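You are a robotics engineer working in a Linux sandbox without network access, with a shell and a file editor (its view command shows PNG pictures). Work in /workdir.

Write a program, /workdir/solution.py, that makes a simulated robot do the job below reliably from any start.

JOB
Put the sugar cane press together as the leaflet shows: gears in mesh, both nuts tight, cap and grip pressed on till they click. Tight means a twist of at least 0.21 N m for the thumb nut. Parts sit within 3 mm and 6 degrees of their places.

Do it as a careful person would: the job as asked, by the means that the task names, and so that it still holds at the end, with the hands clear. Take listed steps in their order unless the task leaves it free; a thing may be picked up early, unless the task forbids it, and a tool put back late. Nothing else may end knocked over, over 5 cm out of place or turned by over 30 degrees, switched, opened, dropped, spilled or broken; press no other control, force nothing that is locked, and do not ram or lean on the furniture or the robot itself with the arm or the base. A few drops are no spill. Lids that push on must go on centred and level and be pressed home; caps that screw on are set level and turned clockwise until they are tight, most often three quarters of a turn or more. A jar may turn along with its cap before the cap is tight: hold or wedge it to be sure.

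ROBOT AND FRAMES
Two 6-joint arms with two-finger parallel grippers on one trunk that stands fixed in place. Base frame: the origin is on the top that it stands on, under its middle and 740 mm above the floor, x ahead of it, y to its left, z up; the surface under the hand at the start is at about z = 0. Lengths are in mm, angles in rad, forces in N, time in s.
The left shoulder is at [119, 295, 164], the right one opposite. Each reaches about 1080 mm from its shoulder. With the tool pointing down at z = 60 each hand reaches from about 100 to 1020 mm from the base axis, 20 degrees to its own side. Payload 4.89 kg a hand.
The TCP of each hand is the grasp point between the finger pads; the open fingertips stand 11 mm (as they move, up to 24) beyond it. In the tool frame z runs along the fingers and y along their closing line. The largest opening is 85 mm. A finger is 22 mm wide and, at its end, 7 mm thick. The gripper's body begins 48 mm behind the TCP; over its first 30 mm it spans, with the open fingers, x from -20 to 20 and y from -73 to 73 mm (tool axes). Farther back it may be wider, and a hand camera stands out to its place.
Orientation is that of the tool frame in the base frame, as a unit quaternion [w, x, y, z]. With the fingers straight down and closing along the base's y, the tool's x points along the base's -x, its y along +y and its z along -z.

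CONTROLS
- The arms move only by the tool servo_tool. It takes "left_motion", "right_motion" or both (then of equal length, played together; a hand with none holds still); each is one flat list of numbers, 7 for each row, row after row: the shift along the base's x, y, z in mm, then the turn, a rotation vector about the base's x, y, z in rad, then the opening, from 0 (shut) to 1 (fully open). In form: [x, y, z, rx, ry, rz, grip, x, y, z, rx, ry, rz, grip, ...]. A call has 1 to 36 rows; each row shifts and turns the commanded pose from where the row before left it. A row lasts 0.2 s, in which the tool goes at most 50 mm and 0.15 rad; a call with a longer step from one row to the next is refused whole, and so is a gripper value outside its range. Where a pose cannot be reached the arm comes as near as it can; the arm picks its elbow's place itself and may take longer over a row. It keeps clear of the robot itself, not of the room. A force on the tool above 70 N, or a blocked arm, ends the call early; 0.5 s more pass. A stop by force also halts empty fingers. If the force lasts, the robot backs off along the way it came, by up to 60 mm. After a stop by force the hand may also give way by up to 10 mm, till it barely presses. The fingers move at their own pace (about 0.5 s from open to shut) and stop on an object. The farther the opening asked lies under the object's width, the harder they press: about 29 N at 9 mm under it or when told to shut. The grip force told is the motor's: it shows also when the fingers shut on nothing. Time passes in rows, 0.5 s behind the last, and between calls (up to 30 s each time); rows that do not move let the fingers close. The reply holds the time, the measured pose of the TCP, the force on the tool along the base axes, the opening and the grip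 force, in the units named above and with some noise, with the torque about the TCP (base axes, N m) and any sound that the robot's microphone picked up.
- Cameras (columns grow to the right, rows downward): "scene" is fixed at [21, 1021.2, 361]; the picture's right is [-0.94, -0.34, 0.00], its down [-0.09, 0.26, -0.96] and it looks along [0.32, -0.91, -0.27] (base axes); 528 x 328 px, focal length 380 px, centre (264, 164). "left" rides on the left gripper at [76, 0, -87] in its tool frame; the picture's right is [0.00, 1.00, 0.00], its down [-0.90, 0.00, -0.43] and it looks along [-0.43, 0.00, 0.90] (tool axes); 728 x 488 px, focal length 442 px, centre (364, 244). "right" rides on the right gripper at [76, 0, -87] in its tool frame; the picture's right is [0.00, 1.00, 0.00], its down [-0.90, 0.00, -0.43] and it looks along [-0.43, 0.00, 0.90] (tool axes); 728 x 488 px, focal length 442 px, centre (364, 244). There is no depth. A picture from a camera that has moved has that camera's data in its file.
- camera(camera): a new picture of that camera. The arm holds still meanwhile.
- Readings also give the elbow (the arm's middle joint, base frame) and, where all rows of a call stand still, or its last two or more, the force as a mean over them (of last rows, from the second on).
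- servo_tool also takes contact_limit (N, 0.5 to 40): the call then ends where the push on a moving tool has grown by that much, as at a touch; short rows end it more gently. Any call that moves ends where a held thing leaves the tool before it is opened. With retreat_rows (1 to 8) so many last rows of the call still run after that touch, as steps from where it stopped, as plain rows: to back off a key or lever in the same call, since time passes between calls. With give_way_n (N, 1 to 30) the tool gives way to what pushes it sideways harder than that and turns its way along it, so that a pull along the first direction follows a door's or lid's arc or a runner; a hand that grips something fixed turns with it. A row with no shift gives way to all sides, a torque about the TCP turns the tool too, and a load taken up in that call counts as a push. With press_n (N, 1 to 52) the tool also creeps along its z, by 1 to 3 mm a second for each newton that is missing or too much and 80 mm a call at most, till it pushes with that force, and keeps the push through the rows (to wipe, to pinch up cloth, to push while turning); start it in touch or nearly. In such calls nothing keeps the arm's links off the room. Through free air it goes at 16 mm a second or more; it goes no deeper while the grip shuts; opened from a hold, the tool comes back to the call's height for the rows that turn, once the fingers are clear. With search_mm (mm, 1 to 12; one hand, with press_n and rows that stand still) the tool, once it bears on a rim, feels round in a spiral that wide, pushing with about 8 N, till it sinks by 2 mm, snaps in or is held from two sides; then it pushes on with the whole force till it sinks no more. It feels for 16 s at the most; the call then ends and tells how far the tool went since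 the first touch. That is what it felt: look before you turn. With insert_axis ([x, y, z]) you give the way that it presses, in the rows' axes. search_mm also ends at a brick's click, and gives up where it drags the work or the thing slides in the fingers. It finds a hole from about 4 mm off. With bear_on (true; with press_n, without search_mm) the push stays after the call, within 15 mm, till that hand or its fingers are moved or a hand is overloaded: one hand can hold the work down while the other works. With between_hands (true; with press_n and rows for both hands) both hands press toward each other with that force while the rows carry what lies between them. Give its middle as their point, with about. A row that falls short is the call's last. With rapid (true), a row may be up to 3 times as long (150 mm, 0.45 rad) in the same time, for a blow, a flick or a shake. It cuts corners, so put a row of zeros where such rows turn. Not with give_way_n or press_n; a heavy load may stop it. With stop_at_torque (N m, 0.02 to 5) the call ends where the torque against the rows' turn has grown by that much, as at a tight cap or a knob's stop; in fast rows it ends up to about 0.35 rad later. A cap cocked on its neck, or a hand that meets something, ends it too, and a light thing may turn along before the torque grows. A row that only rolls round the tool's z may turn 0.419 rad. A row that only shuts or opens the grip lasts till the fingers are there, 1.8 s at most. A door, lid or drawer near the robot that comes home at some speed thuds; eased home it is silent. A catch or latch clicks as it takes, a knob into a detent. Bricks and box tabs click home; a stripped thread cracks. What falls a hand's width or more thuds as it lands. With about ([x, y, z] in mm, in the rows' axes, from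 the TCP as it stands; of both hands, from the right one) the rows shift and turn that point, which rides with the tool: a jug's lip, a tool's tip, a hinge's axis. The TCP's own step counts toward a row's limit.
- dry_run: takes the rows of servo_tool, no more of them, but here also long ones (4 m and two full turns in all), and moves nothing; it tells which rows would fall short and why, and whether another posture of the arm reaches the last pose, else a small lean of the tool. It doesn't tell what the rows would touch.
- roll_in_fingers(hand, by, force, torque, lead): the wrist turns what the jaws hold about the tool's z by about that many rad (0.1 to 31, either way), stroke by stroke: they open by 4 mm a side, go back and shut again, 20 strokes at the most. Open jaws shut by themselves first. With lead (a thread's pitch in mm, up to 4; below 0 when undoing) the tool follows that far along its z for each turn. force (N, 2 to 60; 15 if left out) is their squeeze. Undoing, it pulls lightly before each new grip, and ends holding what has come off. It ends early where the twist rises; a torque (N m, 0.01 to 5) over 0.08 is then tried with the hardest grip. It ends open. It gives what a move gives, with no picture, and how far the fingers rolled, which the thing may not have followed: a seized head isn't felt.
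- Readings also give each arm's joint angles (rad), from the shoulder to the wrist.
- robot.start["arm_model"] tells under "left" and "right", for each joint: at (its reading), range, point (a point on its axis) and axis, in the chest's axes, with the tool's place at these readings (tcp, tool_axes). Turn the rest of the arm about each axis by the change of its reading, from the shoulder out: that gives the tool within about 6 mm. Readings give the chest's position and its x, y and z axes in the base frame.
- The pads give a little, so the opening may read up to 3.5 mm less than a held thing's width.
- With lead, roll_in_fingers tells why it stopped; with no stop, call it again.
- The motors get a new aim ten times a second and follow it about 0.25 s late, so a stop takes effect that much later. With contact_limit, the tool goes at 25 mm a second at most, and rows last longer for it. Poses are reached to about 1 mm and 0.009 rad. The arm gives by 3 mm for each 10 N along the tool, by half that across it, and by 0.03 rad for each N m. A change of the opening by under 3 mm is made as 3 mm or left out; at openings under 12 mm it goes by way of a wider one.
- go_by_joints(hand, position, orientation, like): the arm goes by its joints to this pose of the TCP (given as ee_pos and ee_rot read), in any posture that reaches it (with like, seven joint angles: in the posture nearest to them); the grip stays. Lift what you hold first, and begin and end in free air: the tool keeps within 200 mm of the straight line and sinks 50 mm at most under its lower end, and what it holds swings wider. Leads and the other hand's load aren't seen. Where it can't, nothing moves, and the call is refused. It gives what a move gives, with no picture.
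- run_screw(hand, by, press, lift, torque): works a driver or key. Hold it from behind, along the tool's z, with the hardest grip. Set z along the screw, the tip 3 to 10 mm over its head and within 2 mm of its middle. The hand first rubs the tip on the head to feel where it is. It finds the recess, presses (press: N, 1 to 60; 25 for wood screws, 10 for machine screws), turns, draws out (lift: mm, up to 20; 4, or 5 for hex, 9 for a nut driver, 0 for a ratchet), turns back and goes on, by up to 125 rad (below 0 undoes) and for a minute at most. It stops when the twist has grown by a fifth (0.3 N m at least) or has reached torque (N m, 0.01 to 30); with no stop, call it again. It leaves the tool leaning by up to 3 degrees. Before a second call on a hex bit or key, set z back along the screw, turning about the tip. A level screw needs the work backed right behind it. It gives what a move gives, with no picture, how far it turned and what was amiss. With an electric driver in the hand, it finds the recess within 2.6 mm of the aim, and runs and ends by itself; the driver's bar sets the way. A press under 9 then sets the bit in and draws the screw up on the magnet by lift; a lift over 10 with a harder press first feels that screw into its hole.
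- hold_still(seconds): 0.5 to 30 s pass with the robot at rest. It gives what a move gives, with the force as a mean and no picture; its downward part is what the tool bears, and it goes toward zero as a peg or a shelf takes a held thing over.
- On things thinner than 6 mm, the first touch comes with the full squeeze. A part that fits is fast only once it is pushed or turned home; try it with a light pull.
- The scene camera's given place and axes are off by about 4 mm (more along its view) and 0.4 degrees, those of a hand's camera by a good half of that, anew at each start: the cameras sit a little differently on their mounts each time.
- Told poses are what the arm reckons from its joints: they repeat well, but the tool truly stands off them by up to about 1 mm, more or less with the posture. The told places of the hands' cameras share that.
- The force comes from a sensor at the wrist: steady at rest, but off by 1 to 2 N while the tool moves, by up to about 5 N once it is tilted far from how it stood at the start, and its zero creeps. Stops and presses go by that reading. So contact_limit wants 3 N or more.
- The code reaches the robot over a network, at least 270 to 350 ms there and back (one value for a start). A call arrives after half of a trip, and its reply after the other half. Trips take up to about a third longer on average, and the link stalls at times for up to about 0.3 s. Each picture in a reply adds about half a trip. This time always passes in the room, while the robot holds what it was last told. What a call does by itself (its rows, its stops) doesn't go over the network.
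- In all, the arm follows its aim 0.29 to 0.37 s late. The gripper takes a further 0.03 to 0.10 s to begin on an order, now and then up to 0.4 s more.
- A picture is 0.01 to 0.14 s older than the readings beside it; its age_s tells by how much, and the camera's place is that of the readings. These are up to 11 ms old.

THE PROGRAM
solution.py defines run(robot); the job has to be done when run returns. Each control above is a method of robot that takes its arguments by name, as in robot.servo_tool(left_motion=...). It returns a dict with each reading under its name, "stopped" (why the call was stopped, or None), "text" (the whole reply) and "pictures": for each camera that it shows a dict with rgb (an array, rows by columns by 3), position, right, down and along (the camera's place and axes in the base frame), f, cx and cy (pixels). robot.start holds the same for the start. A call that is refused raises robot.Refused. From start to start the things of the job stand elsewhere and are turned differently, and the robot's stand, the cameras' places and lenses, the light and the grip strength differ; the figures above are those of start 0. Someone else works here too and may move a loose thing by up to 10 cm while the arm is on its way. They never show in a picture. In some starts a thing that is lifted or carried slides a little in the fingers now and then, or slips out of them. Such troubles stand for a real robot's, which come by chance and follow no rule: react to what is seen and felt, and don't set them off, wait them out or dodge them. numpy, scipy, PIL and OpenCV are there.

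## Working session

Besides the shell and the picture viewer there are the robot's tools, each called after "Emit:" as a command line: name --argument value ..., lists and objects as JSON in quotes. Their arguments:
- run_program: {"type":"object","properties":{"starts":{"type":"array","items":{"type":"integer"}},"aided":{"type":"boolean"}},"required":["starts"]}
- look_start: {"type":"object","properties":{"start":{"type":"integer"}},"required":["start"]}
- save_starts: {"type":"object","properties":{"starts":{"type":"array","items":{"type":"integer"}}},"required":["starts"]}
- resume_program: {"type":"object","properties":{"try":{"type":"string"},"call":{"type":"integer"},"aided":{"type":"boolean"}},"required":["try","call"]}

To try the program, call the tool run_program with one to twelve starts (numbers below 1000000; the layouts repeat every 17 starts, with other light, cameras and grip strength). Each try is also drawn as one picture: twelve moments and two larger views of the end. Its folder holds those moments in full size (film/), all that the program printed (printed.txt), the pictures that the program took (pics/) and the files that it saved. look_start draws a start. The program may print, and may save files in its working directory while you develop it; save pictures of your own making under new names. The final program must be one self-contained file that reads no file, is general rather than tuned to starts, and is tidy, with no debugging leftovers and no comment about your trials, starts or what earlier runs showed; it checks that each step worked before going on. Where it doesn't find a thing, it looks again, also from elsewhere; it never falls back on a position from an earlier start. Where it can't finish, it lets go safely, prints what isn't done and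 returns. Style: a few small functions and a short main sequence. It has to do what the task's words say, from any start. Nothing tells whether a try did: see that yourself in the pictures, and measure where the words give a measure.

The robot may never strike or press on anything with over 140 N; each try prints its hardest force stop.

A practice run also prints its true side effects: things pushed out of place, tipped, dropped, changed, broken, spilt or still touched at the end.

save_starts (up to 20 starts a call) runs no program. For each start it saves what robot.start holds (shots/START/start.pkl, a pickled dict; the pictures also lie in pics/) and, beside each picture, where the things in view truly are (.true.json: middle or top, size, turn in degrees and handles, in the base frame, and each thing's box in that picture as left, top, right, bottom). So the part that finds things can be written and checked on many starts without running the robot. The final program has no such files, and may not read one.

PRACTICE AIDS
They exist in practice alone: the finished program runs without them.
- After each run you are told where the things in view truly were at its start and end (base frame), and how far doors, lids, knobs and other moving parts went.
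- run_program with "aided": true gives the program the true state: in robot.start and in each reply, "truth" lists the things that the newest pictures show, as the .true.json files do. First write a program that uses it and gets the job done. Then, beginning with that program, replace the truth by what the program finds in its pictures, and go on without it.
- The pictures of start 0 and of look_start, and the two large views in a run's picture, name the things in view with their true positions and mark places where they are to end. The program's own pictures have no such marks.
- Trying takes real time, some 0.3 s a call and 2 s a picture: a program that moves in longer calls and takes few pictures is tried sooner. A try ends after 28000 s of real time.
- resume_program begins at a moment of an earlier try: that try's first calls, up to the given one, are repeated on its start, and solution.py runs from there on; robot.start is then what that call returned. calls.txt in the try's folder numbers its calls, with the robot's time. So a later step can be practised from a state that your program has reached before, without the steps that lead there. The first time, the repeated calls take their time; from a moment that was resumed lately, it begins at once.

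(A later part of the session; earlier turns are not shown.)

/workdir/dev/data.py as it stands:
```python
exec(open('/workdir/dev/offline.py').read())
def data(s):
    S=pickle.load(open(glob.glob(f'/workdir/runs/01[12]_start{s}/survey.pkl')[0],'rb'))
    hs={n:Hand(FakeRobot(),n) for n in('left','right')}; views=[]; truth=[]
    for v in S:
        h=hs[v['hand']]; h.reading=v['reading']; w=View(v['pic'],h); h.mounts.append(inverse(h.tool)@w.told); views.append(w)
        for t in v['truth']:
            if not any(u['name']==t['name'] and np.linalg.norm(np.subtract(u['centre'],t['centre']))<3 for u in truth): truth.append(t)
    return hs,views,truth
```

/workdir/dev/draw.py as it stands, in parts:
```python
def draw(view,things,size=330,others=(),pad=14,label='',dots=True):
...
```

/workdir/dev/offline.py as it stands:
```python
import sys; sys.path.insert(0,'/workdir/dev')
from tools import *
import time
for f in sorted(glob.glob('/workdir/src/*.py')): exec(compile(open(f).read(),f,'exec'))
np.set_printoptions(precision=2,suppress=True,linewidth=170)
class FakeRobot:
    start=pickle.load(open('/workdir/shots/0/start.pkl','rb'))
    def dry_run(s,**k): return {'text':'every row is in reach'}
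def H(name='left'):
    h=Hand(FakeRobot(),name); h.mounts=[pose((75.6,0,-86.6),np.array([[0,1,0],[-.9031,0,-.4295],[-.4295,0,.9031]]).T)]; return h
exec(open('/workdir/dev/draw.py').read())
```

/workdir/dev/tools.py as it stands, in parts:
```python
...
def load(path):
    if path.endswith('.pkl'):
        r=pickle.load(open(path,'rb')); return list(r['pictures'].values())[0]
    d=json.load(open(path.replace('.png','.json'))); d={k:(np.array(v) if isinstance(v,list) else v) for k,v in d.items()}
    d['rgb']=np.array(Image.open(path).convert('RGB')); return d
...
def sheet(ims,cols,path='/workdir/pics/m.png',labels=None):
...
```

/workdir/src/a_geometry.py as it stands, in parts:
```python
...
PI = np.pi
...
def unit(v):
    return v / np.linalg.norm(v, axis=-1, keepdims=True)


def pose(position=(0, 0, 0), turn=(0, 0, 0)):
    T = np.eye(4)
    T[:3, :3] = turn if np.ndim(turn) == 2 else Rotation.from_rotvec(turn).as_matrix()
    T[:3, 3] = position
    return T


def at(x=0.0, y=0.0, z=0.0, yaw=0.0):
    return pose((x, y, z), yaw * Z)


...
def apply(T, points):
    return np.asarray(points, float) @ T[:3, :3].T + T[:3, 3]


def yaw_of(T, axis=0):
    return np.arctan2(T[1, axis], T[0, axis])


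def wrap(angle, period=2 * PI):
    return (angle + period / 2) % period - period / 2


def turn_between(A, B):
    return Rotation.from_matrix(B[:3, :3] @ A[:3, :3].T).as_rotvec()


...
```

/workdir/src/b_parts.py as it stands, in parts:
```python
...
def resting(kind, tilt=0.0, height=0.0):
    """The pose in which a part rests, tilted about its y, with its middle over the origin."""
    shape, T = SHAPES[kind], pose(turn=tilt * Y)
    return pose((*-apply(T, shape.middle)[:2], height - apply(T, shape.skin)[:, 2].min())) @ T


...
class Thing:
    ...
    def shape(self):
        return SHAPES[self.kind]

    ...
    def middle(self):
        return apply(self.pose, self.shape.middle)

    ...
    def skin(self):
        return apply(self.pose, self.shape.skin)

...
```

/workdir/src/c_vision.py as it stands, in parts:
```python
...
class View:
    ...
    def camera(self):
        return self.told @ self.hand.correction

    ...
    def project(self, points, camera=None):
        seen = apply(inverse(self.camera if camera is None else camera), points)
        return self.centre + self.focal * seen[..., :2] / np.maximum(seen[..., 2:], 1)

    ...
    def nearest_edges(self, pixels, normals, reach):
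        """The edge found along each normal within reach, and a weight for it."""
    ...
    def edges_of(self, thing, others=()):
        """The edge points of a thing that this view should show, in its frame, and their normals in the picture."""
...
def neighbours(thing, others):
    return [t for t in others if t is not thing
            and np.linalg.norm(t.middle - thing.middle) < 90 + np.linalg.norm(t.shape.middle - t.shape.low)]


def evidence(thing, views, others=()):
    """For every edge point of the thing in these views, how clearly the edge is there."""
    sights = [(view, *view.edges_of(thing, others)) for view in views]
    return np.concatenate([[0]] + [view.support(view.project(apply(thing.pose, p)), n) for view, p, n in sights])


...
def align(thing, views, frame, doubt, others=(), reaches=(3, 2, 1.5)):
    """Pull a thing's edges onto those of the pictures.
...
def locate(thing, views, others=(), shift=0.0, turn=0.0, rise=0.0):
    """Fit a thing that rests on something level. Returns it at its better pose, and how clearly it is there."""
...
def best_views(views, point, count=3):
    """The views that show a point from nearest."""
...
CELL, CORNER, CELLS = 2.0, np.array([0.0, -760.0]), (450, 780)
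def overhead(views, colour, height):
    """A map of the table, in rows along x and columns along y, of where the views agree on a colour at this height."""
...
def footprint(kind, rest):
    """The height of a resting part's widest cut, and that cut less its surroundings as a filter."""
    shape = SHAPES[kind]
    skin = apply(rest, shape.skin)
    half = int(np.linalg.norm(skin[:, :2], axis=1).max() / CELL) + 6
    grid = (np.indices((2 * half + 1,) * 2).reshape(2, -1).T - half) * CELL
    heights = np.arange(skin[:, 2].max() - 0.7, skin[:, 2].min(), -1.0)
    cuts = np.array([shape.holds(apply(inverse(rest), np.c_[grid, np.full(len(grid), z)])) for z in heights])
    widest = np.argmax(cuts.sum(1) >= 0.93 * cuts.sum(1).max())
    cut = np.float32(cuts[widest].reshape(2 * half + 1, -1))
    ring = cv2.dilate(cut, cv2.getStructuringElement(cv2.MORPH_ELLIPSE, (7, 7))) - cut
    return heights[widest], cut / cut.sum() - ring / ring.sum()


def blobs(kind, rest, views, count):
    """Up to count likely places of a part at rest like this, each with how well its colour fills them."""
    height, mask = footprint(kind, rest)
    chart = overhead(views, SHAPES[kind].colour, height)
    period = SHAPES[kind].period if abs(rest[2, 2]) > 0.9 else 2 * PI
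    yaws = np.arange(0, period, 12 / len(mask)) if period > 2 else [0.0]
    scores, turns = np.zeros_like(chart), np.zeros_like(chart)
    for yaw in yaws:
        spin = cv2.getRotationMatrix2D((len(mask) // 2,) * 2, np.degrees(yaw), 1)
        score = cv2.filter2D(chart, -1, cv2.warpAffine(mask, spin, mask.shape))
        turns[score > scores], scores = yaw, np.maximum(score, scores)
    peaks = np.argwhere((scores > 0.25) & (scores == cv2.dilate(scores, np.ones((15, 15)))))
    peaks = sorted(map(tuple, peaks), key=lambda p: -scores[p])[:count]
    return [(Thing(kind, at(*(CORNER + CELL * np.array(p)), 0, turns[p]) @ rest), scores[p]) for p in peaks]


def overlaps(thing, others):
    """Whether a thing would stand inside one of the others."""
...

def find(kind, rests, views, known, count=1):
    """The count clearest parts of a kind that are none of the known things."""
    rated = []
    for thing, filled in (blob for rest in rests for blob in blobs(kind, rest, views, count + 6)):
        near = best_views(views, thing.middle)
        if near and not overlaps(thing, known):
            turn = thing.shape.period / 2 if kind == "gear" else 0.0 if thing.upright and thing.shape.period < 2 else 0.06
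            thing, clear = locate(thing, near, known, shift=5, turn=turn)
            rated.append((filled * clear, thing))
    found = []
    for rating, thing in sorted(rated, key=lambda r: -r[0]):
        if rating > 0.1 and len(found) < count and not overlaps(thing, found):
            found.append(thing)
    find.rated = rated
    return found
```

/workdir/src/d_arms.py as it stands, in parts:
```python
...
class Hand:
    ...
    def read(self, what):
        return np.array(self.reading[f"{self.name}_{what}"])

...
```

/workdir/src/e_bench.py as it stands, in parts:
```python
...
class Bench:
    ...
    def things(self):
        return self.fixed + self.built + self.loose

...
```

View /workdir/pics/m.png

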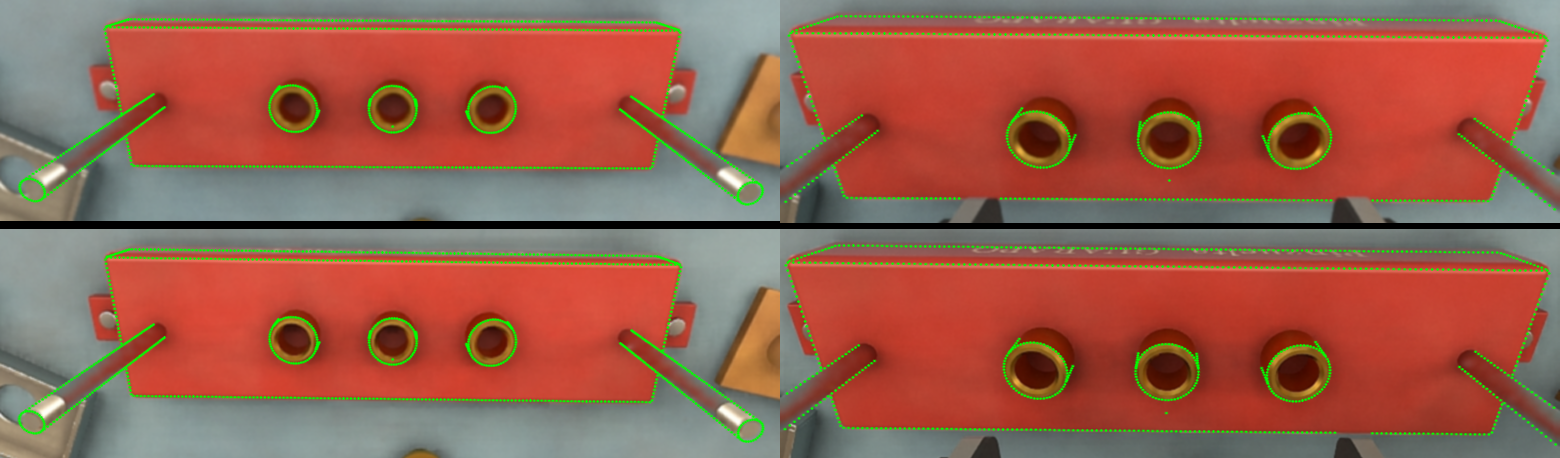

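```bash
cd /workdir; cat > dev/t.py <<'E'
exec(open('/workdir/dev/data.py').read())
def disp(p,d):
    q=p.copy(); x,y,z=p.T
    rod=(np.abs(np.abs(x)-118)<5)&(np.abs(y)<5); boss=(np.abs(x)<62)&(np.abs(y)<13); bx=~rod&~boss
    q[bx,0]+=d[0]*np.sign(x[bx])*(np.abs(x[bx])>138); q[bx,1]+=d[1]*np.sign(y[bx])*(np.abs(y[bx])>35); q[bx,2]+=d[2]*(z[bx]>29)
    k=np.round(x/48); r=np.c_[x-48*k,y]; q[boss,0]+=d[3]*k[boss]; q[boss,:2]+=d[4]*unit(r[boss]); q[boss,2]+=d[5]*(z[boss]>44)
    r=np.c_[x-118*np.sign(x),y]; q[rod,0]+=d[6]*np.sign(x[rod]); q[rod,:2]+=d[7]*unit(r[rod]); q[rod,2]+=d[8]*(z[rod]>143.5)
    low=bx&(z<.1); q[low,2]+=d[9]
    return q
A=np.zeros((10,10)); B=np.zeros(10); parts=[]
for s in [0,1,2,3,4,5,6,7,8,9,10,11,13,14,15]:
    hs,views,truth=data(s)
    base,fill=blobs('base',np.eye(4),views[:12],3)[0]; 
    if base.pose[1,0]>0: base.pose=base.pose@at(yaw=PI)
    for n,close in (('right',views[12:16]),('left',views[16:])):
        h=hs[n]; far=best_views([v for v in views[:12] if v.hand is h],base.middle,2)
        b=locate(base,far,shift=5,turn=.06)[0]
        T,c=align(b,close+far,b.pose,(3,3,0,0,0,.02,3,3,3,.01,.01,.01),reaches=(8,6,4,3,2,1.5))
        h.correction=c; b=Thing('base',T)
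        print(s,n,round(fill,2),T[:2,3],np.round(np.degrees(yaw_of(T)),2),c[:3,3],1000*turn_between(np.eye(4),c),round(evidence(b,close+far).mean(),2))
        M=[]
        for v in close+far:
            p,nn=v.edges_of(b); M.append((v,p,nn,*v.nearest_edges(v.project(apply(T,p)),nn,2)))
        def res(x): 
            return np.concatenate([w*((v.project(apply(T@at(x[0],x[1],0,x[2]/100),disp(p,x[9:])),v.camera@pose(x[3:6],x[6:9]/100))-f)*nn).sum(1) for v,p,nn,f,w in M])
        r=res(np.zeros(19)); J=np.array([(res(np.eye(19)[k]*.01)-r)/.01 for k in range(19)]).T
        W=1/(1+(r/.7)**2)*.05; Hs=J.T@(W[:,None]*J); g=J.T@(W*r)
        c0=np.r_[0,0,0,c[:3,3],100*turn_between(np.eye(4),c)]; P=np.diag([0,0,0,1/1.5**2,1/1.5**2,1/2**2,1/.3**2,1/.3**2,1/.3**2])
        Hs[:9,:9]+=P; g[:9]+=P@c0
        Hi=np.linalg.inv(Hs[:9,:9]); A+=Hs[9:,9:]-Hs[9:,:9]@Hi@Hs[:9,9:]; B+=g[9:]-Hs[9:,:9]@Hi@g[:9]; parts.append(c0)
print(np.mean(parts,0),np.std(parts,0))
print('len wid top pitch bossr bosstop rodx rodr rodtop bottom'); print(-np.linalg.solve(A,B),np.sqrt(np.diag(np.linalg.inv(A))))
E
python3 dev/t.py
```

```text
0 right 0.63 [ 559.31 -146.68] -86.94 [  5.42 -12.06 -15.22] [-46.61 -28.49  15.06] 0.22
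0 left 0.63 [ 555.69 -136.96] -84.88 [-14.78   5.39  -1.89] [ 18.34  36.97 -27.3 ] 0.23
1 right 0.66 [ 555.13 -382.62] -80.06 [ -2.21 -41.72  10.94] [-122.28   -3.13  -26.29] 0.19Traceback (most recent call last):
  File "/workdir/dev/t.py", line 23, in <module>
    p,nn=v.edges_of(b); M.append((v,p,nn,*v.nearest_edges(v.project(apply(T,p)),nn,2)))
                                          ~~~~~~~~~~~~~~~^^^^^^^^^^^^^^^^^^^^^^^^^^^^
  File "/workdir/src/c_vision.py", line 74, in nearest_edges
    profile = cv2.remap(self.image, line[..., 0], line[..., 1], cv2.INTER_CUBIC, borderMode=cv2.BORDER_REPLICATE)
cv2.error: OpenCV(4.12.0) /io/opencv/modules/imgproc/src/imgwarp.cpp:1703: error: (-215:Assertion failed) !_map1.empty() in function 'remap'
```

```bash
cd /workdir; cat > dev/t2.py <<'E'
exec(open('/workdir/dev/data.py').read())
hs,views,truth=data(0)
h,m=footprint('base',np.eye(4)); print(h,m.shape,(m>0).sum()*4)
print([(t.middle,np.degrees(yaw_of(t.pose)),f) for t,f in blobs('base',np.eye(4),views[:12],4)])
sheet([np.uint8(255*overhead(views[:12],'red',h))[::-1,::-1],np.uint8(127+120*np.sign(m))],2)
E
python3 dev/t2.py
```

```text
28.30000000000001 (155, 155) 19460
[(array([ 554., -140.,   72.]), np.float64(93.15184793849392), np.float32(0.63069504)), (array([372.,  48.,  72.]), np.float64(88.71604305373165), np.float32(0.36026675)), (array([374.,  66.,  72.]), np.float64(88.71604305373165), np.float32(0.35846266)), (array([372.,  28.,  72.]), np.float64(88.71604305373165), np.float32(0.3530759))]
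```

View /workdir/pics/m.png

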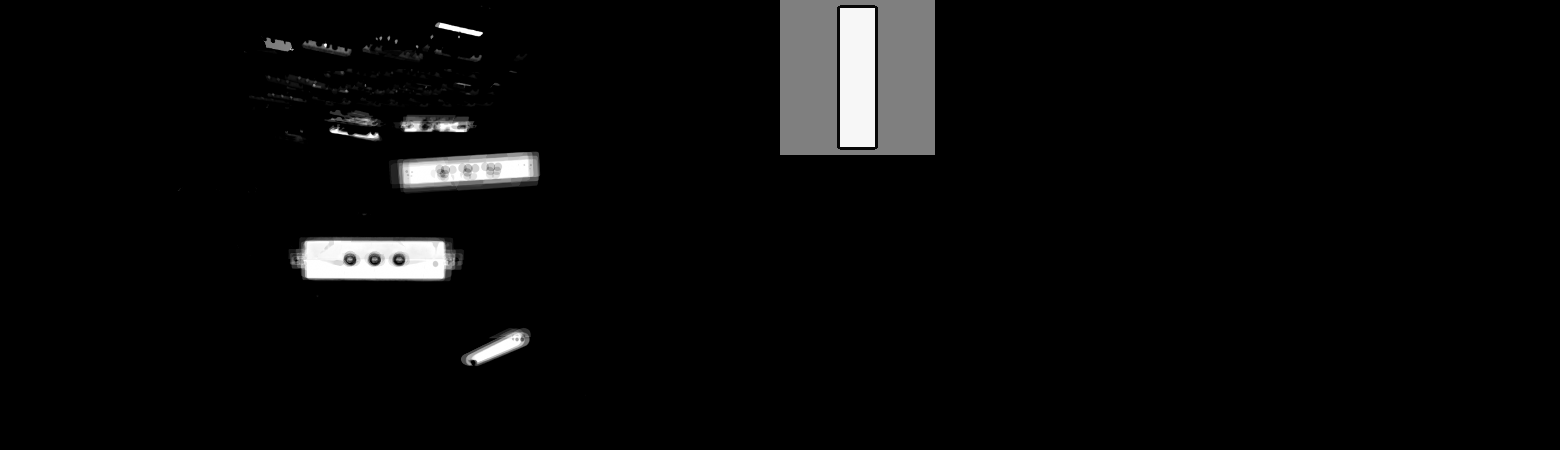

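```bash
cd /workdir; python3 - <<'E'
p='src/c_vision.py'; s=open(p).read()
s=s.replace("half = int(np.linalg.norm(skin[:, :2], axis=1).max() / CELL) + 6","half = int(np.linalg.norm(skin[:, :2], axis=1).max() / CELL * 1.1) + 6")
s=s.replace("ring = cv2.dilate(cut, cv2.getStructuringElement(cv2.MORPH_ELLIPSE, (7, 7))) - cut","ring = cv2.dilate(cut, cv2.getStructuringElement(cv2.MORPH_ELLIPSE, (7 + half // 12 * 2,) * 2)) - cut")
s=s.replace("    for yaw in yaws:\n        spin","    for yaw in yaws:\n        spin")
open(p,'w').write(s)
E
python3 dev/t2.py; python3 dev/t.py
```

```text
28.30000000000001 (169, 169) 19460
[(array([378.,  50.,  72.]), np.float64(89.50346824238575), np.float32(0.6748912)), (array([ 554., -138.,   72.]), np.float64(93.57180894980131), np.float32(0.6462232))]
0 right 0.67 [380.4   50.24] -89.99 [ 0.38  1.51 -3.21] [-1.91  3.72  0.43] 0.66
0 left 0.67 [379.67  49.66] -90.06 [ 0.75 -1.06 -1.47] [-0.5  -1.12 -4.04] 0.69
1 right 0.68 [379.97 -48.42] -90.08 [-2.21 -0.85 -1.88] [ 1.83 -5.46  1.88] 0.67
1 left 0.68 [380.18 -50.56] -90.2 [ 0.66 -0.87 -0.4 ] [-2.65 -0.1   6.03] 0.67
2 right 0.67 [379.84  -0.4 ] -90.09 [ 0.64 -0.15 -4.74] [-3.3  -3.87 -1.13] 0.71
2 left 0.67 [379.67   0.65] -90.2 [ 0.31  0.23 -1.59] [-5.08  0.67 -0.29] 0.68
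3 right 0.68 [ 380.4  -149.41] -90.11 [-2.7   0.42 -4.59] [-0.43 -6.61  1.25] 0.69
3 left 0.68 [ 379.64 -148.73] -89.95 [ 0.13 -0.18 -1.42] [-7.24 10.73  4.5 ] 0.59
4 right 0.67 [380.28  -0.55] -90.06 [ 1.5  -0.91 -1.02] [ 0.41 -1.65  2.86] 0.66
4 left 0.67 [380.34  -0.16] -90.08 [-0.28 -0.07 -4.62] [-1.74 -1.92  0.36] 0.7
5 right 0.68 [ 380.05 -100.52] -89.9 [ 1.33  0.08 -3.45] [-1.97 -2.43 -3.87] 0.67
5 left 0.68 [379.75 -99.35] -89.88 [ 0.84  1.99 -1.73] [ 3.13 -1.79 -4.37] 0.7
6 right 0.68 [ 584.72 -392.53] -120.69 [-20.79 149.66  17.31] [294.24  61.79  77.48] 0.25Traceback (most recent call last):
  File "/workdir/dev/t.py", line 23, in <module>
    p,nn=v.edges_of(b); M.append((v,p,nn,*v.nearest_edges(v.project(apply(T,p)),nn,2)))
                                          ~~~~~~~~~~~~~~~^^^^^^^^^^^^^^^^^^^^^^^^^^^^
  File "/workdir/src/c_vision.py", line 74, in nearest_edges
    profile = cv2.remap(self.image, line[..., 0], line[..., 1], cv2.INTER_CUBIC, borderMode=cv2.BORDER_REPLICATE)
cv2.error: OpenCV(4.12.0) /io/opencv/modules/imgproc/src/imgwarp.cpp:1703: error: (-215:Assertion failed) !_map1.empty() in function 'remap'
```

```bash
cd /workdir; sed -i "s/    base,fill=blobs('base',np.eye(4),views\[:12\],3)\[0\]; /    fill=0; base=find('base',[np.eye(4)],views[:12],find('plate',[np.eye(4)],views[:12],[]))[0]/" dev/t.py; python3 dev/t.py | tail -24
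```

```text
4 left 0 [380.35  -0.16] -90.08 [-0.27 -0.06 -4.61] [-1.74 -1.93  0.34] 0.7
5 right 0 [ 380.04 -100.53] -89.9 [ 1.32  0.07 -3.44] [-1.95 -2.43 -3.84] 0.67
5 left 0 [379.73 -99.34] -89.88 [ 0.86  1.97 -1.74] [ 3.11 -1.82 -4.3 ] 0.7
6 right 0 [379.88 -50.35] -89.97 [-1.99  1.94  3.32] [-1.31  0.75  0.85] 0.69
6 left 0 [381.56 -51.12] -90.02 [-2.11  1.5   0.9 ] [4.2  4.7  8.11] 0.68
7 right 0 [380.86 -49.88] -90.01 [-0.25  1.71  6.88] [-3.09 -1.95 -6.1 ] 0.68
7 left 0 [380.46 -49.71] -89.71 [ 0.77 -0.99  0.16] [-1.    1.47 -0.5 ] 0.68
8 right 0 [380.13  49.93] -89.73 [-1.58  3.34  0.41] [ 2.27  1.86 -0.42] 0.69
8 left 0 [380.36  50.2 ] -89.94 [ 0.49  1.55 -1.84] [ 1.09  3.17 -0.08] 0.69
9 right 0 [279.72  -0.68] -89.91 [0.31 3.09 1.12] [ 4.5   3.93 -0.53] 0.7
9 left 0 [281.36   0.2 ] -89.77 [ 0.3  -0.05 -5.41] [ 7.75  5.07 -1.69] 0.7
10 right 0 [380.15 149.13] -89.97 [ 0.19 -1.61  0.69] [-1.86  0.46  3.32] 0.69
10 left 0 [379.76 150.2 ] -89.92 [-0.05  1.53  1.04] [0.96 3.38 0.63] 0.69
11 right 0 [330.15  50.69] -90.01 [1.26 1.41 2.72] [-1.68 -1.61  4.37] 0.7
11 left 0 [329.77  49.63] -90.04 [ 0.96  1.96 -1.8 ] [0.49 0.02 2.73] 0.69
13 right 0 [380.62 -49.92] -89.89 [-0.97  0.26 -3.55] [-0.87 -3.24 -2.8 ] 0.68
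13 left 0 [379.53 -50.26] -89.86 [-0.51  1.8  -1.68] [ 2.67 -3.75  2.48] 0.69
14 right 0 [379.92 -49.76] -89.92 [0.64 1.62 1.64] [ 4.97  2.34 -3.23] 0.69
14 left 0 [380.55 -50.42] -90.07 [ 0.29  0.62 -2.71] [ 1.34 -3.18 -1.03] 0.7
15 right 0 [379.72 -48.83] -89.89 [ 0.37  0.67 -3.83] [-2.79  0.67 -0.5 ] 0.68
15 left 0 [380.34 -50.62] -89.97 [ 1.09  1.68 -1.29] [ 2.49 -0.34 -0.74] 0.69
[ 0.    0.    0.    0.04  0.77 -1.06  0.01  0.01  0.02] [0.   0.   0.   1.1  1.24 2.66 0.29 0.34 0.31]
len wid top pitch bossr bosstop rodx rodr rodtop bottom
[ 0.1   0.1  -0.19  0.11 -0.11 -0.74  0.27 -0.12 -0.83 -0.34] [0.07 0.02 0.2  0.04 0.02 0.21 0.06 0.02 0.23 0.37]
```

```bash
cd /workdir; python3 - <<'E'
p='src/c_vision.py'; s=open(p).read()
old=s[s.index("def find(kind"):]
new='''def find(kind, rests, views, known, count=1):
    """The count clearest parts of a kind that are none of the known things."""
    candidates = [blob for rest in rests for blob in blobs(kind, rest, views, count + 8) if not overlaps(blob[0], known)]
    rated, found = [], []
    for thing, filled in sorted(candidates, key=lambda blob: -blob[1])[:2 * count + 4]:
        near = best_views(views, thing.middle)
        if near:
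            turn = PI / 12 if kind == "gear" else 0.0 if thing.upright and thing.shape.period < 2 else 0.1
            thing, clear = locate(thing, near, known, shift=5, turn=turn)
            rated.append((filled * clear, thing))
    for rating, thing in sorted(rated, key=lambda r: -r[0]):
        if rating > 0.15 and len(found) < count and not overlaps(thing, found):
            found.append(thing)
    return found


def find_leaflet(views):
    """The leaflet, by the bright lower edge of its page."""
    paper = cv2.blur(overhead(views, "paper", 0), (int(420 / CELL), 5))
    row, column = np.unravel_index(np.argmax((paper[6:] - paper[:-6])[:380]), (380, CELLS[1]))
    return Thing("leaflet", at(*(CORNER + CELL * np.array([row + 3, column]))))
'''
s=s.replace(old,new)
open(p,'w').write(s)
E
cat > dev/t.py <<'E'
exec(open('/workdir/dev/data.py').read())
import sys
NAME={'juice pan':'pan','top plate':'plate','spacer tube':'spacer','bronze bushing':'bushing','gear wheel':'gear','thumb nut':'nut','press crank':'crank','crank grip':'grip','shaft cap':'cap','roller holder':'holder','parts board':'rack','drive roller':'side roller'}
_sorted=sorted
for s in map(int,sys.argv[1:]):
    hs,views,truth=data(s); t0=time.time()
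    known=[Thing('arm base',at(60,g*420)) for g in(1,-1)]+[find_leaflet(views[:12])]
    base=find('base',[np.eye(4)],views[:12],known+find('plate',[np.eye(4)],views[:12],known))[0]
    if base.pose[1,0]>0: base.pose=base.pose@at(yaw=PI)
    for n,close in (('right',views[12:16]),('left',views[16:])):
        h=hs[n]; far=best_views([v for v in views[:12] if v.hand is h],base.middle,2)
        b=locate(base,far,shift=5,turn=.02)[0]
        T,c=align(b,close+far,b.pose,(3,3,0,0,0,.02,3,3,3,.01,.01,.01),reaches=(8,6,4,3,2,1.5)); h.correction=c
    known.append(Thing('base',T)); out=[]
    for kind,rests,n in [('plate',[(0,0)],1),('holder',[(0,0)],1),('rack',[(0,0)],1),('pan',[(0,0)],1),('crank',[(0,0)],1),('side roller',[(0,0),(PI/2,0)],3),('gear',[(0,0)],3),('spacer',[(0,8)],2),('washer',[(0,17)],2),('grip',[(PI/2,0)],1),('bushing',[(0,0)],3),('nut',[(0,0)],2),('cap',[(0,0)],1)]:
        f=find(kind,[resting(kind,*r) for r in rests],views,known,n); known+=f
        out.append(f"{kind[:5]}{'' if len(f)==n else ' MISSING'} "+','.join(f"{evidence(t,best_views(views,t.middle),neighbours(t,known)).mean():.2f}" for t in f))
    err=[]
    for t in truth:
        k=NAME.get(t['name'],t['name']); c=[x for x in known if x.kind==k]
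        if k=='leaflet': print('  leaflet',t['centre'],known[2].middle); continue
        if not c: continue
        x=min(c,key=lambda x:np.linalg.norm(x.middle[:2]-t['centre'][:2])); e=np.linalg.norm(x.middle[:2]-t['centre'][:2])
        dy=np.degrees(wrap(yaw_of(x.pose)-np.radians(t['yaw']),x.shape.period if k!='gear' else PI/6)) if k in('pan','plate','gear','crank','rack') else 0
        if e>1.8 or abs(dy)>3: err.append((k,round(e,1),round(dy)))
    R=[x for x in known if x.kind=='side roller']
    d=[evidence(Thing('drive roller',x.pose),best_views(views,x.middle,4)).mean()-evidence(x,best_views(views,x.middle,4)).mean() for x in R]
    tr=[t['centre'][:2] for t in truth if t['name']=='drive roller']
    print(s,round(time.time()-t0),' | '.join(out),'\n   err',err,'drive',np.round(d,3),[bool(tr) and bool(np.linalg.norm(x.middle[:2]-tr[0])<12) for x in R],flush=True)
    pickle.dump(([(t.kind,t.pose) for t in known],{n:h.correction for n,h in hs.items()}),open(f'/workdir/dev/world{s}.pkl','wb'))
E
(OMP_NUM_THREADS=1 python3 dev/t.py 0 1 2 3 4 5 6 7 > /tmp/a.txt 2>&1 &  OMP_NUM_THREADS=1 python3 dev/t.py 8 9 10 11 13 14 15 > /tmp/b.txt 2>&1; wait); cat /tmp/a.txt /tmp/b.txt
```

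```text
0 37 plate 0.80 | holde 0.87 | rack 0.64 | pan 0.58 | crank 0.74 | side  0.59,0.56,0.46 | gear 0.64,0.61,0.58 | space 0.66,0.80 | washe 0.84,0.85 | grip 0.60 | bushi 0.79,0.79,0.74 | nut 0.77,0.79 | cap 0.78 
   err [('pan', np.float64(1.8), 0)] drive [ 0.03 -0.1  -0.07] [True, False, False]
1 34 plate 0.77 | holde 0.84 | rack 0.65 | pan 0.67 | crank 0.71 | side  0.61,0.53,0.49 | gear 0.55,0.54,0.48 | space 0.63,0.58 | washe 0.81,0.81 | grip 0.60 | bushi 0.82,0.73,0.68 | nut 0.71,0.68 | cap 0.62 
   err [('pan', np.float64(2.5), 0), ('plate', np.float64(2.2), 0), ('grip', np.float64(2.4), 0)] drive [-0.05 -0.06  0.01] [False, False, True]
2 35 plate 0.81 | holde 0.83 | rack 0.63 | pan 0.71 | crank 0.76 | side  0.58,0.59,0.40 | gear 0.68,0.61,0.46 | space 0.66,0.61 | washe 0.81,0.80 | grip 0.73 | bushi 0.85,0.78,0.73 | nut 0.76,0.70 | cap 0.76 
   err [('side roller', np.float64(1.9), 0)] drive [-0.04  0.01 -0.05] [False, True, False]
3 32 plate 0.80 | holde 0.81 | rack 0.54 | pan 0.71 | crank 0.75 | side  0.59,0.51,0.36 | gear 0.49,0.44,0.41 | space 0.72,0.65 | washe 0.81,0.77 | grip 0.60 | bushi 0.78,0.67,0.66 | nut 0.75,0.73 | cap 0.68 
   err [('side roller', np.float64(2.2), 0), ('spacer', np.float64(1.9), 0), ('gear', np.float64(2.1), 2)] drive [-0.05 -0.02 -0.03] [False, True, False]
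4 31 plate 0.78 | holde 0.85 | rack 0.55 | pan 0.78 | crank 0.77 | side  0.42,0.44,0.37 | gear 0.58,0.56,0.58 | space 0.68,0.64 | washe 0.85,0.85 | grip 0.64 | bushi 0.75,0.75,0.77 | nut 0.78,0.73 | cap 0.73 
   err [] drive [ 0.   -0.09 -0.05] [True, False, False]
5 28 plate 0.78 | holde 0.85 | rack 0.51 | pan 0.80 | crank 0.70 | side  0.68,0.51,0.36 | gear 0.57,0.53,0.53 | space 0.73,0.69 | washe 0.88,0.85 | grip 0.62 | bushi 0.74,0.71,0.73 | nut 0.76,0.76 | cap 0.72 
   err [('gear', np.float64(2.2), 0)] drive [-0.06  0.01 -0.04] [False, True, False]
6 32 plate 0.81 | holde 0.77 | rack 0.51 | pan 0.70 | crank 0.43 | side  0.51,0.41,0.37 | gear 0.51,0.52,0.45 | space 0.63,0.63 | washe 0.85,0.85 | grip 0.52 | bushi 0.72,0.74,0.82 | nut 0.71,0.61 | cap 0.65 
   err [('spacer', np.float64(2.1), 0), ('gear', np.float64(2.1), 0), ('gear', np.float64(1.8), 0), ('crank', np.float64(2.1), -179), ('nut', np.float64(2.0), 0), ('grip', np.float64(3.5), 0)] drive [-0.01 -0.02 -0.06] [True, False, False]
7 31 plate 0.77 | holde 0.85 | rack 0.52 | pan 0.66 | crank 0.71 | side  0.55,0.50,0.50 | gear 0.58,0.61,0.55 | space 0.65,0.62 | washe 0.86,0.84 | grip 0.64 | bushi 0.79,0.72,0.72 | nut 0.73,0.69 | cap 0.66 
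   err [] drive [ 0.01 -0.06 -0.03] [True, False, False]
8 33 plate 0.83 | holde 0.85 | rack 0.66 | pan 0.78 | crank 0.76 | side  0.59,0.37,0.39 | gear 0.61,0.48,0.59 | space 0.75,0.63 | washe 0.82,0.81 | grip 0.64 | bushi 0.79,0.84,0.74 | nut 0.75,0.74 | cap 0.79 
   err [('side roller', np.float64(28.8), 0), ('grip', np.float64(2.6), 0)] drive [-0.05 -0.03 -0.04] [False, False, False]
9 35 plate 0.81 | holde 0.76 | rack 0.66 | pan 0.54 | crank 0.59 | side  0.63,0.60,0.56 | gear 0.61,0.59,0.49 | space 0.69,0.60 | washe 0.85,0.81 | grip 0.58 | bushi 0.79,0.77,0.74 | nut 0.65,0.34 | cap MISSING  
   err [('gear', np.float64(2.8), 0), ('crank', np.float64(1.0), 178)] drive [-0.12 -0.1  -0.01] [False, False, True]
10 41 plate 0.82 | holde 0.84 | rack 0.62 | pan 0.76 | crank 0.75 | side  0.61,0.53,0.52 | gear 0.65,0.65,0.55 | space 0.73,0.68 | washe 0.86,0.87 | grip 0.60 | bushi 0.83,0.79,0.82 | nut 0.69,0.66 | cap 0.78 
   err [('crank', np.float64(2.2), 0)] drive [-0.06 -0.01 -0.06] [False, True, False]
11 34 plate 0.80 | holde 0.82 | rack 0.54 | pan 0.60 | crank 0.76 | side  0.62,0.54,0.47 | gear 0.57,0.57,0.64 | space 0.71,0.69 | washe 0.81,0.80 | grip 0.62 | bushi 0.84,0.72,0.71 | nut 0.68,0.67 | cap 0.77 
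   err [] drive [-0.05  0.01 -0.04] [False, True, False]
13 31 plate 0.80 | holde 0.83 | rack 0.66 | pan 0.74 | crank 0.74 | side  0.51,0.48,0.47 | gear 0.57,0.54,0.51 | space 0.65,0.66 | washe 0.83,0.82 | grip 0.61 | bushi 0.74,0.74,0.74 | nut 0.73,0.63 | cap 0.74 
   err [('washer', np.float64(2.0), 0), ('washer', np.float64(1.8), 0), ('gear', np.float64(1.9), 1)] drive [-0.06 -0.03  0.01] [False, False, True]
14 28 plate 0.83 | holde 0.82 | rack 0.56 | pan 0.80 | crank 0.74 | side  0.60,0.51,0.43 | gear 0.60,0.70,0.55 | space 0.75,0.69 | washe 0.89,0.88 | grip 0.59 | bushi 0.79,0.81,0.78 | nut 0.77,0.72 | cap 0.73 
   err [] drive [-0.1  -0.   -0.07] [False, True, False]
  leaflet [714.0, -36.0, 133.0] [713.5 -36.  133. ]
15 30 plate 0.79 | holde 0.86 | rack 0.68 | pan 0.77 | crank 0.76 | side  0.62,0.56,0.58 | gear 0.57,0.59,0.57 | space 0.61,0.59 | washe 0.85,0.85 | grip 0.56 | bushi 0.84,0.72,0.65 | nut 0.78,0.64 | cap 0.72 
   err [('plate', np.float64(2.2), 0), ('grip', np.float64(2.2), 0)] drive [-0.1   0.   -0.07] [False, True, False]
```

```bash
cd /workdir; cat >> dev/data.py <<'E'
def world(s):
    hs,views,truth=data(s); K,C=pickle.load(open(f'/workdir/dev/world{s}.pkl','rb'))
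    for n in hs: hs[n].correction=C[n]
    return hs,views,truth,[Thing(k,T) for k,T in K]
E
cat > dev/t2.py <<'E'
exec(open('/workdir/dev/data.py').read())
ims=[]
hs,views,truth,K=world(9)
print([(t.kind,t.middle) for t in K if t.kind=='nut'])
pic=np.zeros((450,780,3),np.float32); 
ims=[np.uint8(255*overhead(views,'black',7))[::-1,::-1]]
sheet(ims,1,'/workdir/pics/m1.png'); ims=[]
for s in (8,3,0):
    hs,views,truth,K=world(s)
    for r in [t for t in K if 'roller' in t.kind]:
        for v in best_views(views,r.middle,2): ims.append(draw(v,[r],200,pad=16)); 
        ims.append(draw(v,[r],200,pad=16,dots=False))
sheet(ims,9)
E
python3 dev/t2.py
```

```text
[('nut', array([356.17, -35.67,   7.  ])), ('nut', array([197.36, -38.17,   7.  ]))]
```

View /workdir/pics/m.png

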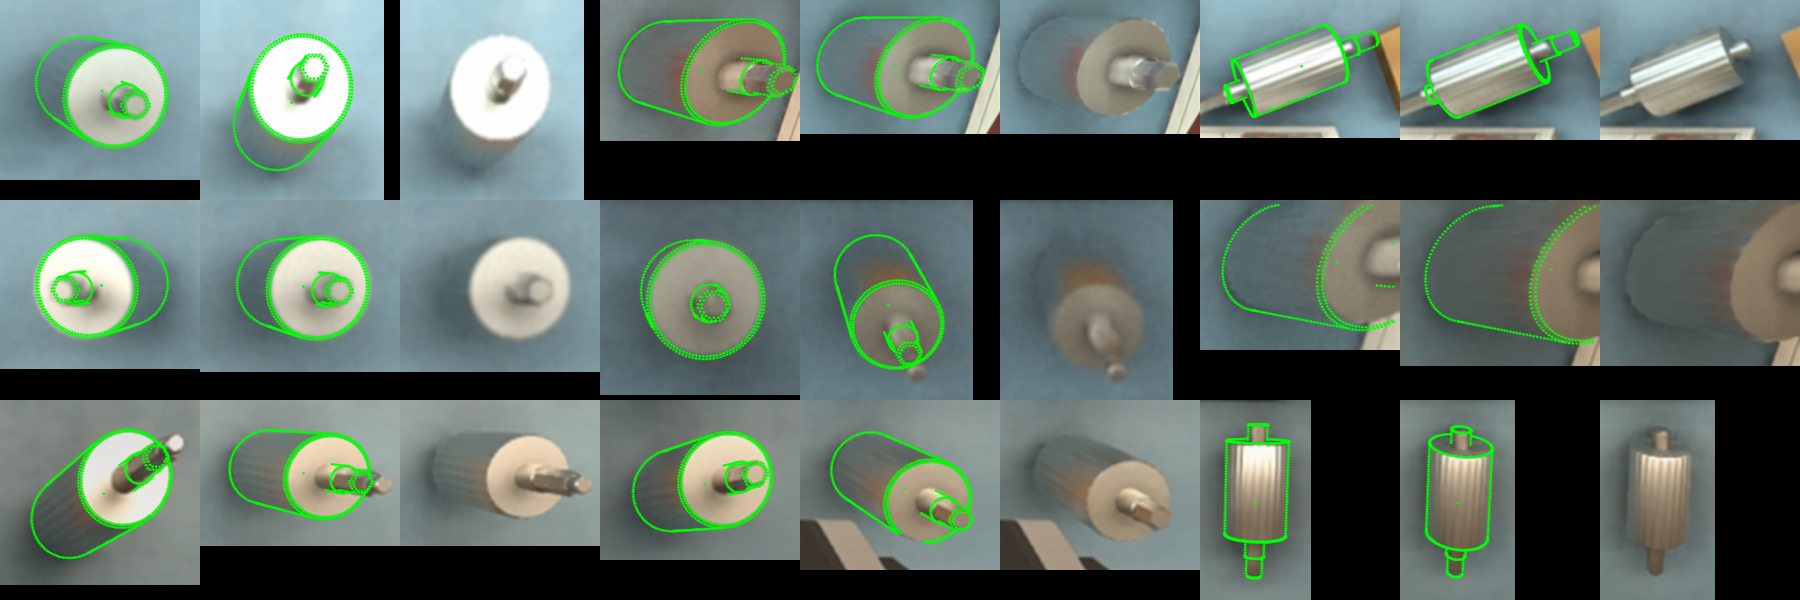

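View /workdir/pics/m1.png

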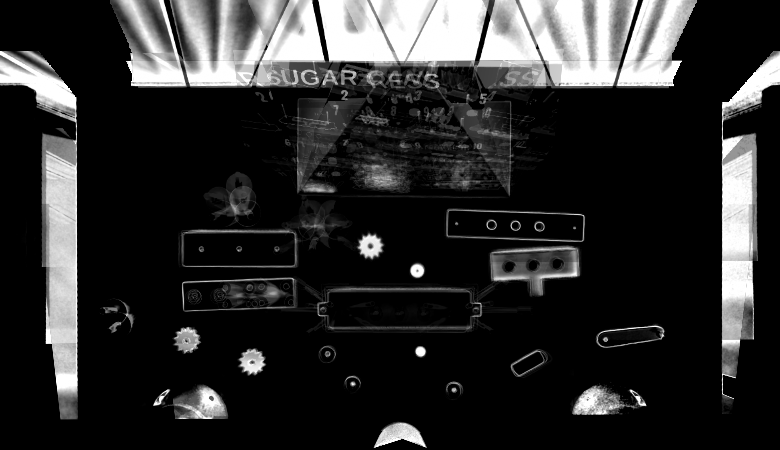

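```bash
cd /workdir; cat > dev/t2.py <<'E'
exec(open('/workdir/dev/data.py').read())
hs,views,truth,K=world(9)
print([(t['name'],t['centre']) for t in truth if 'nut' in t['name'] or 'cap' in t['name']])
sheet([cv2.resize(np.uint8(views[k].image),None,fx=.7,fy=.7) for k in (0,1,2,5,6,7,8,11)],3)
E
python3 dev/t2.py
```

```text
[('thumb nut', [357.0, -35.0, 7.0])]
```

View /workdir/pics/m.png

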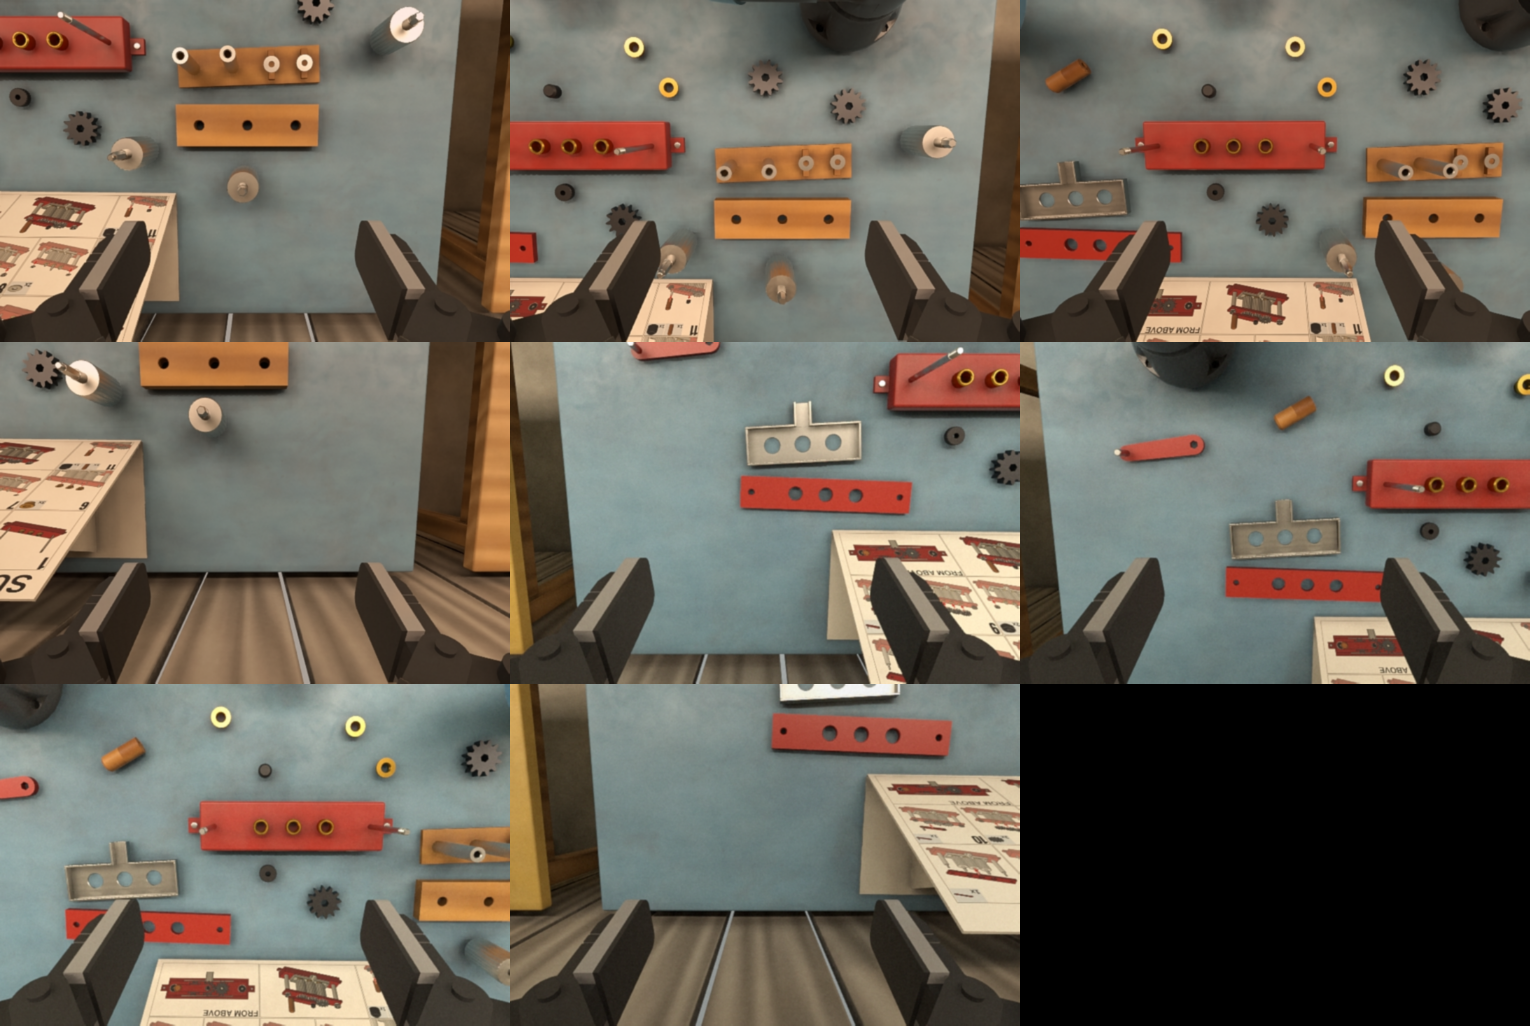

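```bash
cd /workdir; cat > dev/t2.py <<'E'
exec(open('/workdir/dev/data.py').read())
p=load('/workdir/shots/9/pics/000_scene.png'); print(p['position'])
hs,views,truth,K=world(9)
sheet([cv2.resize(p['rgb'],None,fx=2,fy=2,interpolation=cv2.INTER_CUBIC),np.uint8(views[12].image)],2)
E
python3 dev/t2.py
```

```text
[ 18.2 923.8 598.2]
```

View /workdir/pics/m.png

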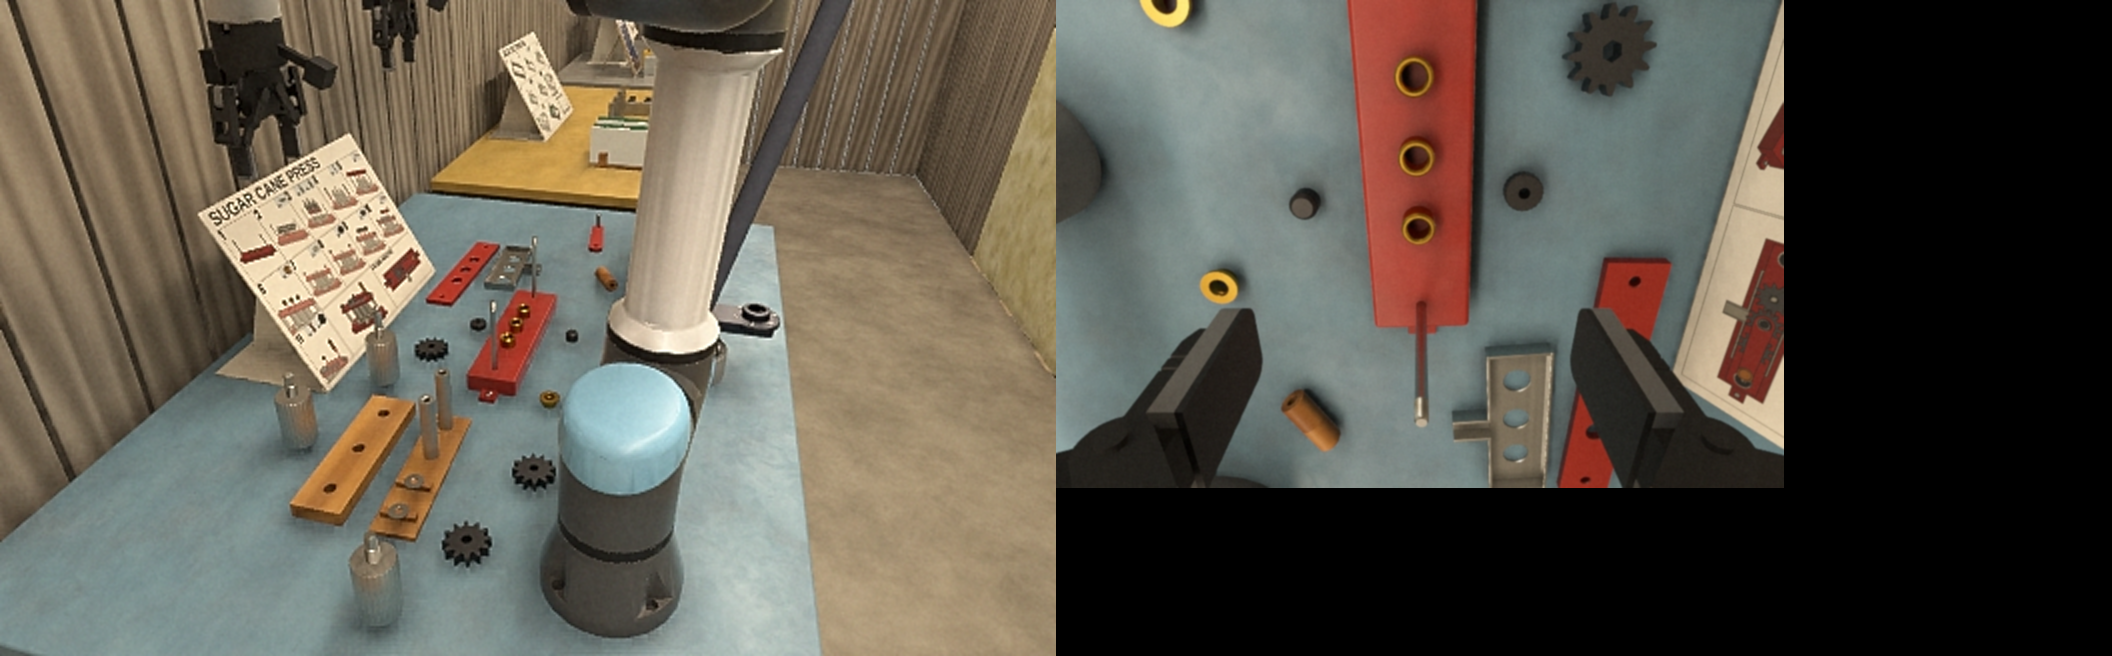

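```bash
cd /workdir; cat > dev/t2.py <<'E'
exec(open('/workdir/dev/data.py').read())
def weight(t,views,others=()): return (evidence(t,views,others)-0.3).sum()
for s in [0,1,2,3,4,5,6,7,8,9,10,11,13,14,15]:
    hs,views,truth,K=world(s); out=''
    g=[t for t in K if t.kind=='grip'][0]; near=best_views(views,g.middle,4); tones=[]
    for v in near:
        P=apply(g.pose,[(-12.5*np.cos(a),12.5*np.sin(a),31+sg*z) for sg in(-1,1) for z in (4,7,10,13,16) for a in(-.4,0,.4)]); u=np.int32(v.project(P)+.5)
        tones.append(np.log(v.image[u[:,1],u[:,0]].sum(1).reshape(2,-1).mean(1))@[-1,1])
    f=Thing('grip',pose(g.middle)@at(yaw=PI)@pose(-g.middle)@g.pose)
    tr=[t['yaw'] for t in truth if t['name']=='crank grip']
    out+=f"grip tones {np.array(tones)} ev {weight(locate(g,near,K,2,.03)[0],near)-weight(locate(f,near,K,2,.03)[0],near):.0f} dy {[round(np.degrees(wrap(yaw_of(g.pose,2)-np.radians(y)))) for y in tr]}"
    R=[x for x in K if x.kind=='side roller']; d=[]
    for x in R:
        near=best_views(views,x.middle,5); o=neighbours(x,K)
        d.append(weight(Thing('drive roller',x.pose),near,o)-weight(x,near,o))
    tr=[t['centre'][:2] for t in truth if t['name']=='drive roller']
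    print(s,out,np.round(d),[int(bool(tr) and bool(np.linalg.norm(x.middle[:2]-tr[0])<32)) for x in R])
E
python3 dev/t2.py
```

```text
0 grip tones [-0.19 -0.13 -0.19 -0.18] ev -72 dy [] [ 54. -61. -76.] [1, 0, 0]
1 grip tones [-0.18 -0.22] ev -5 dy [-180] [-18. -75.  59.] [0, 0, 1]
2 grip tones [0.19 0.18] ev 56 dy [] [-84.  66. -60.] [0, 1, 0]
3 grip tones [-0.19 -0.24] ev -11 dy [] [-79.  11. -69.] [0, 1, 0]Traceback (most recent call last):
  File "/workdir/dev/t2.py", line 8, in <module>
    tones.append(np.log(v.image[u[:,1],u[:,0]].sum(1).reshape(2,-1).mean(1))@[-1,1])
                        ~~~~~~~^^^^^^^^^^^^^^^
IndexError: index 488 is out of bounds for axis 0 with size 488
```

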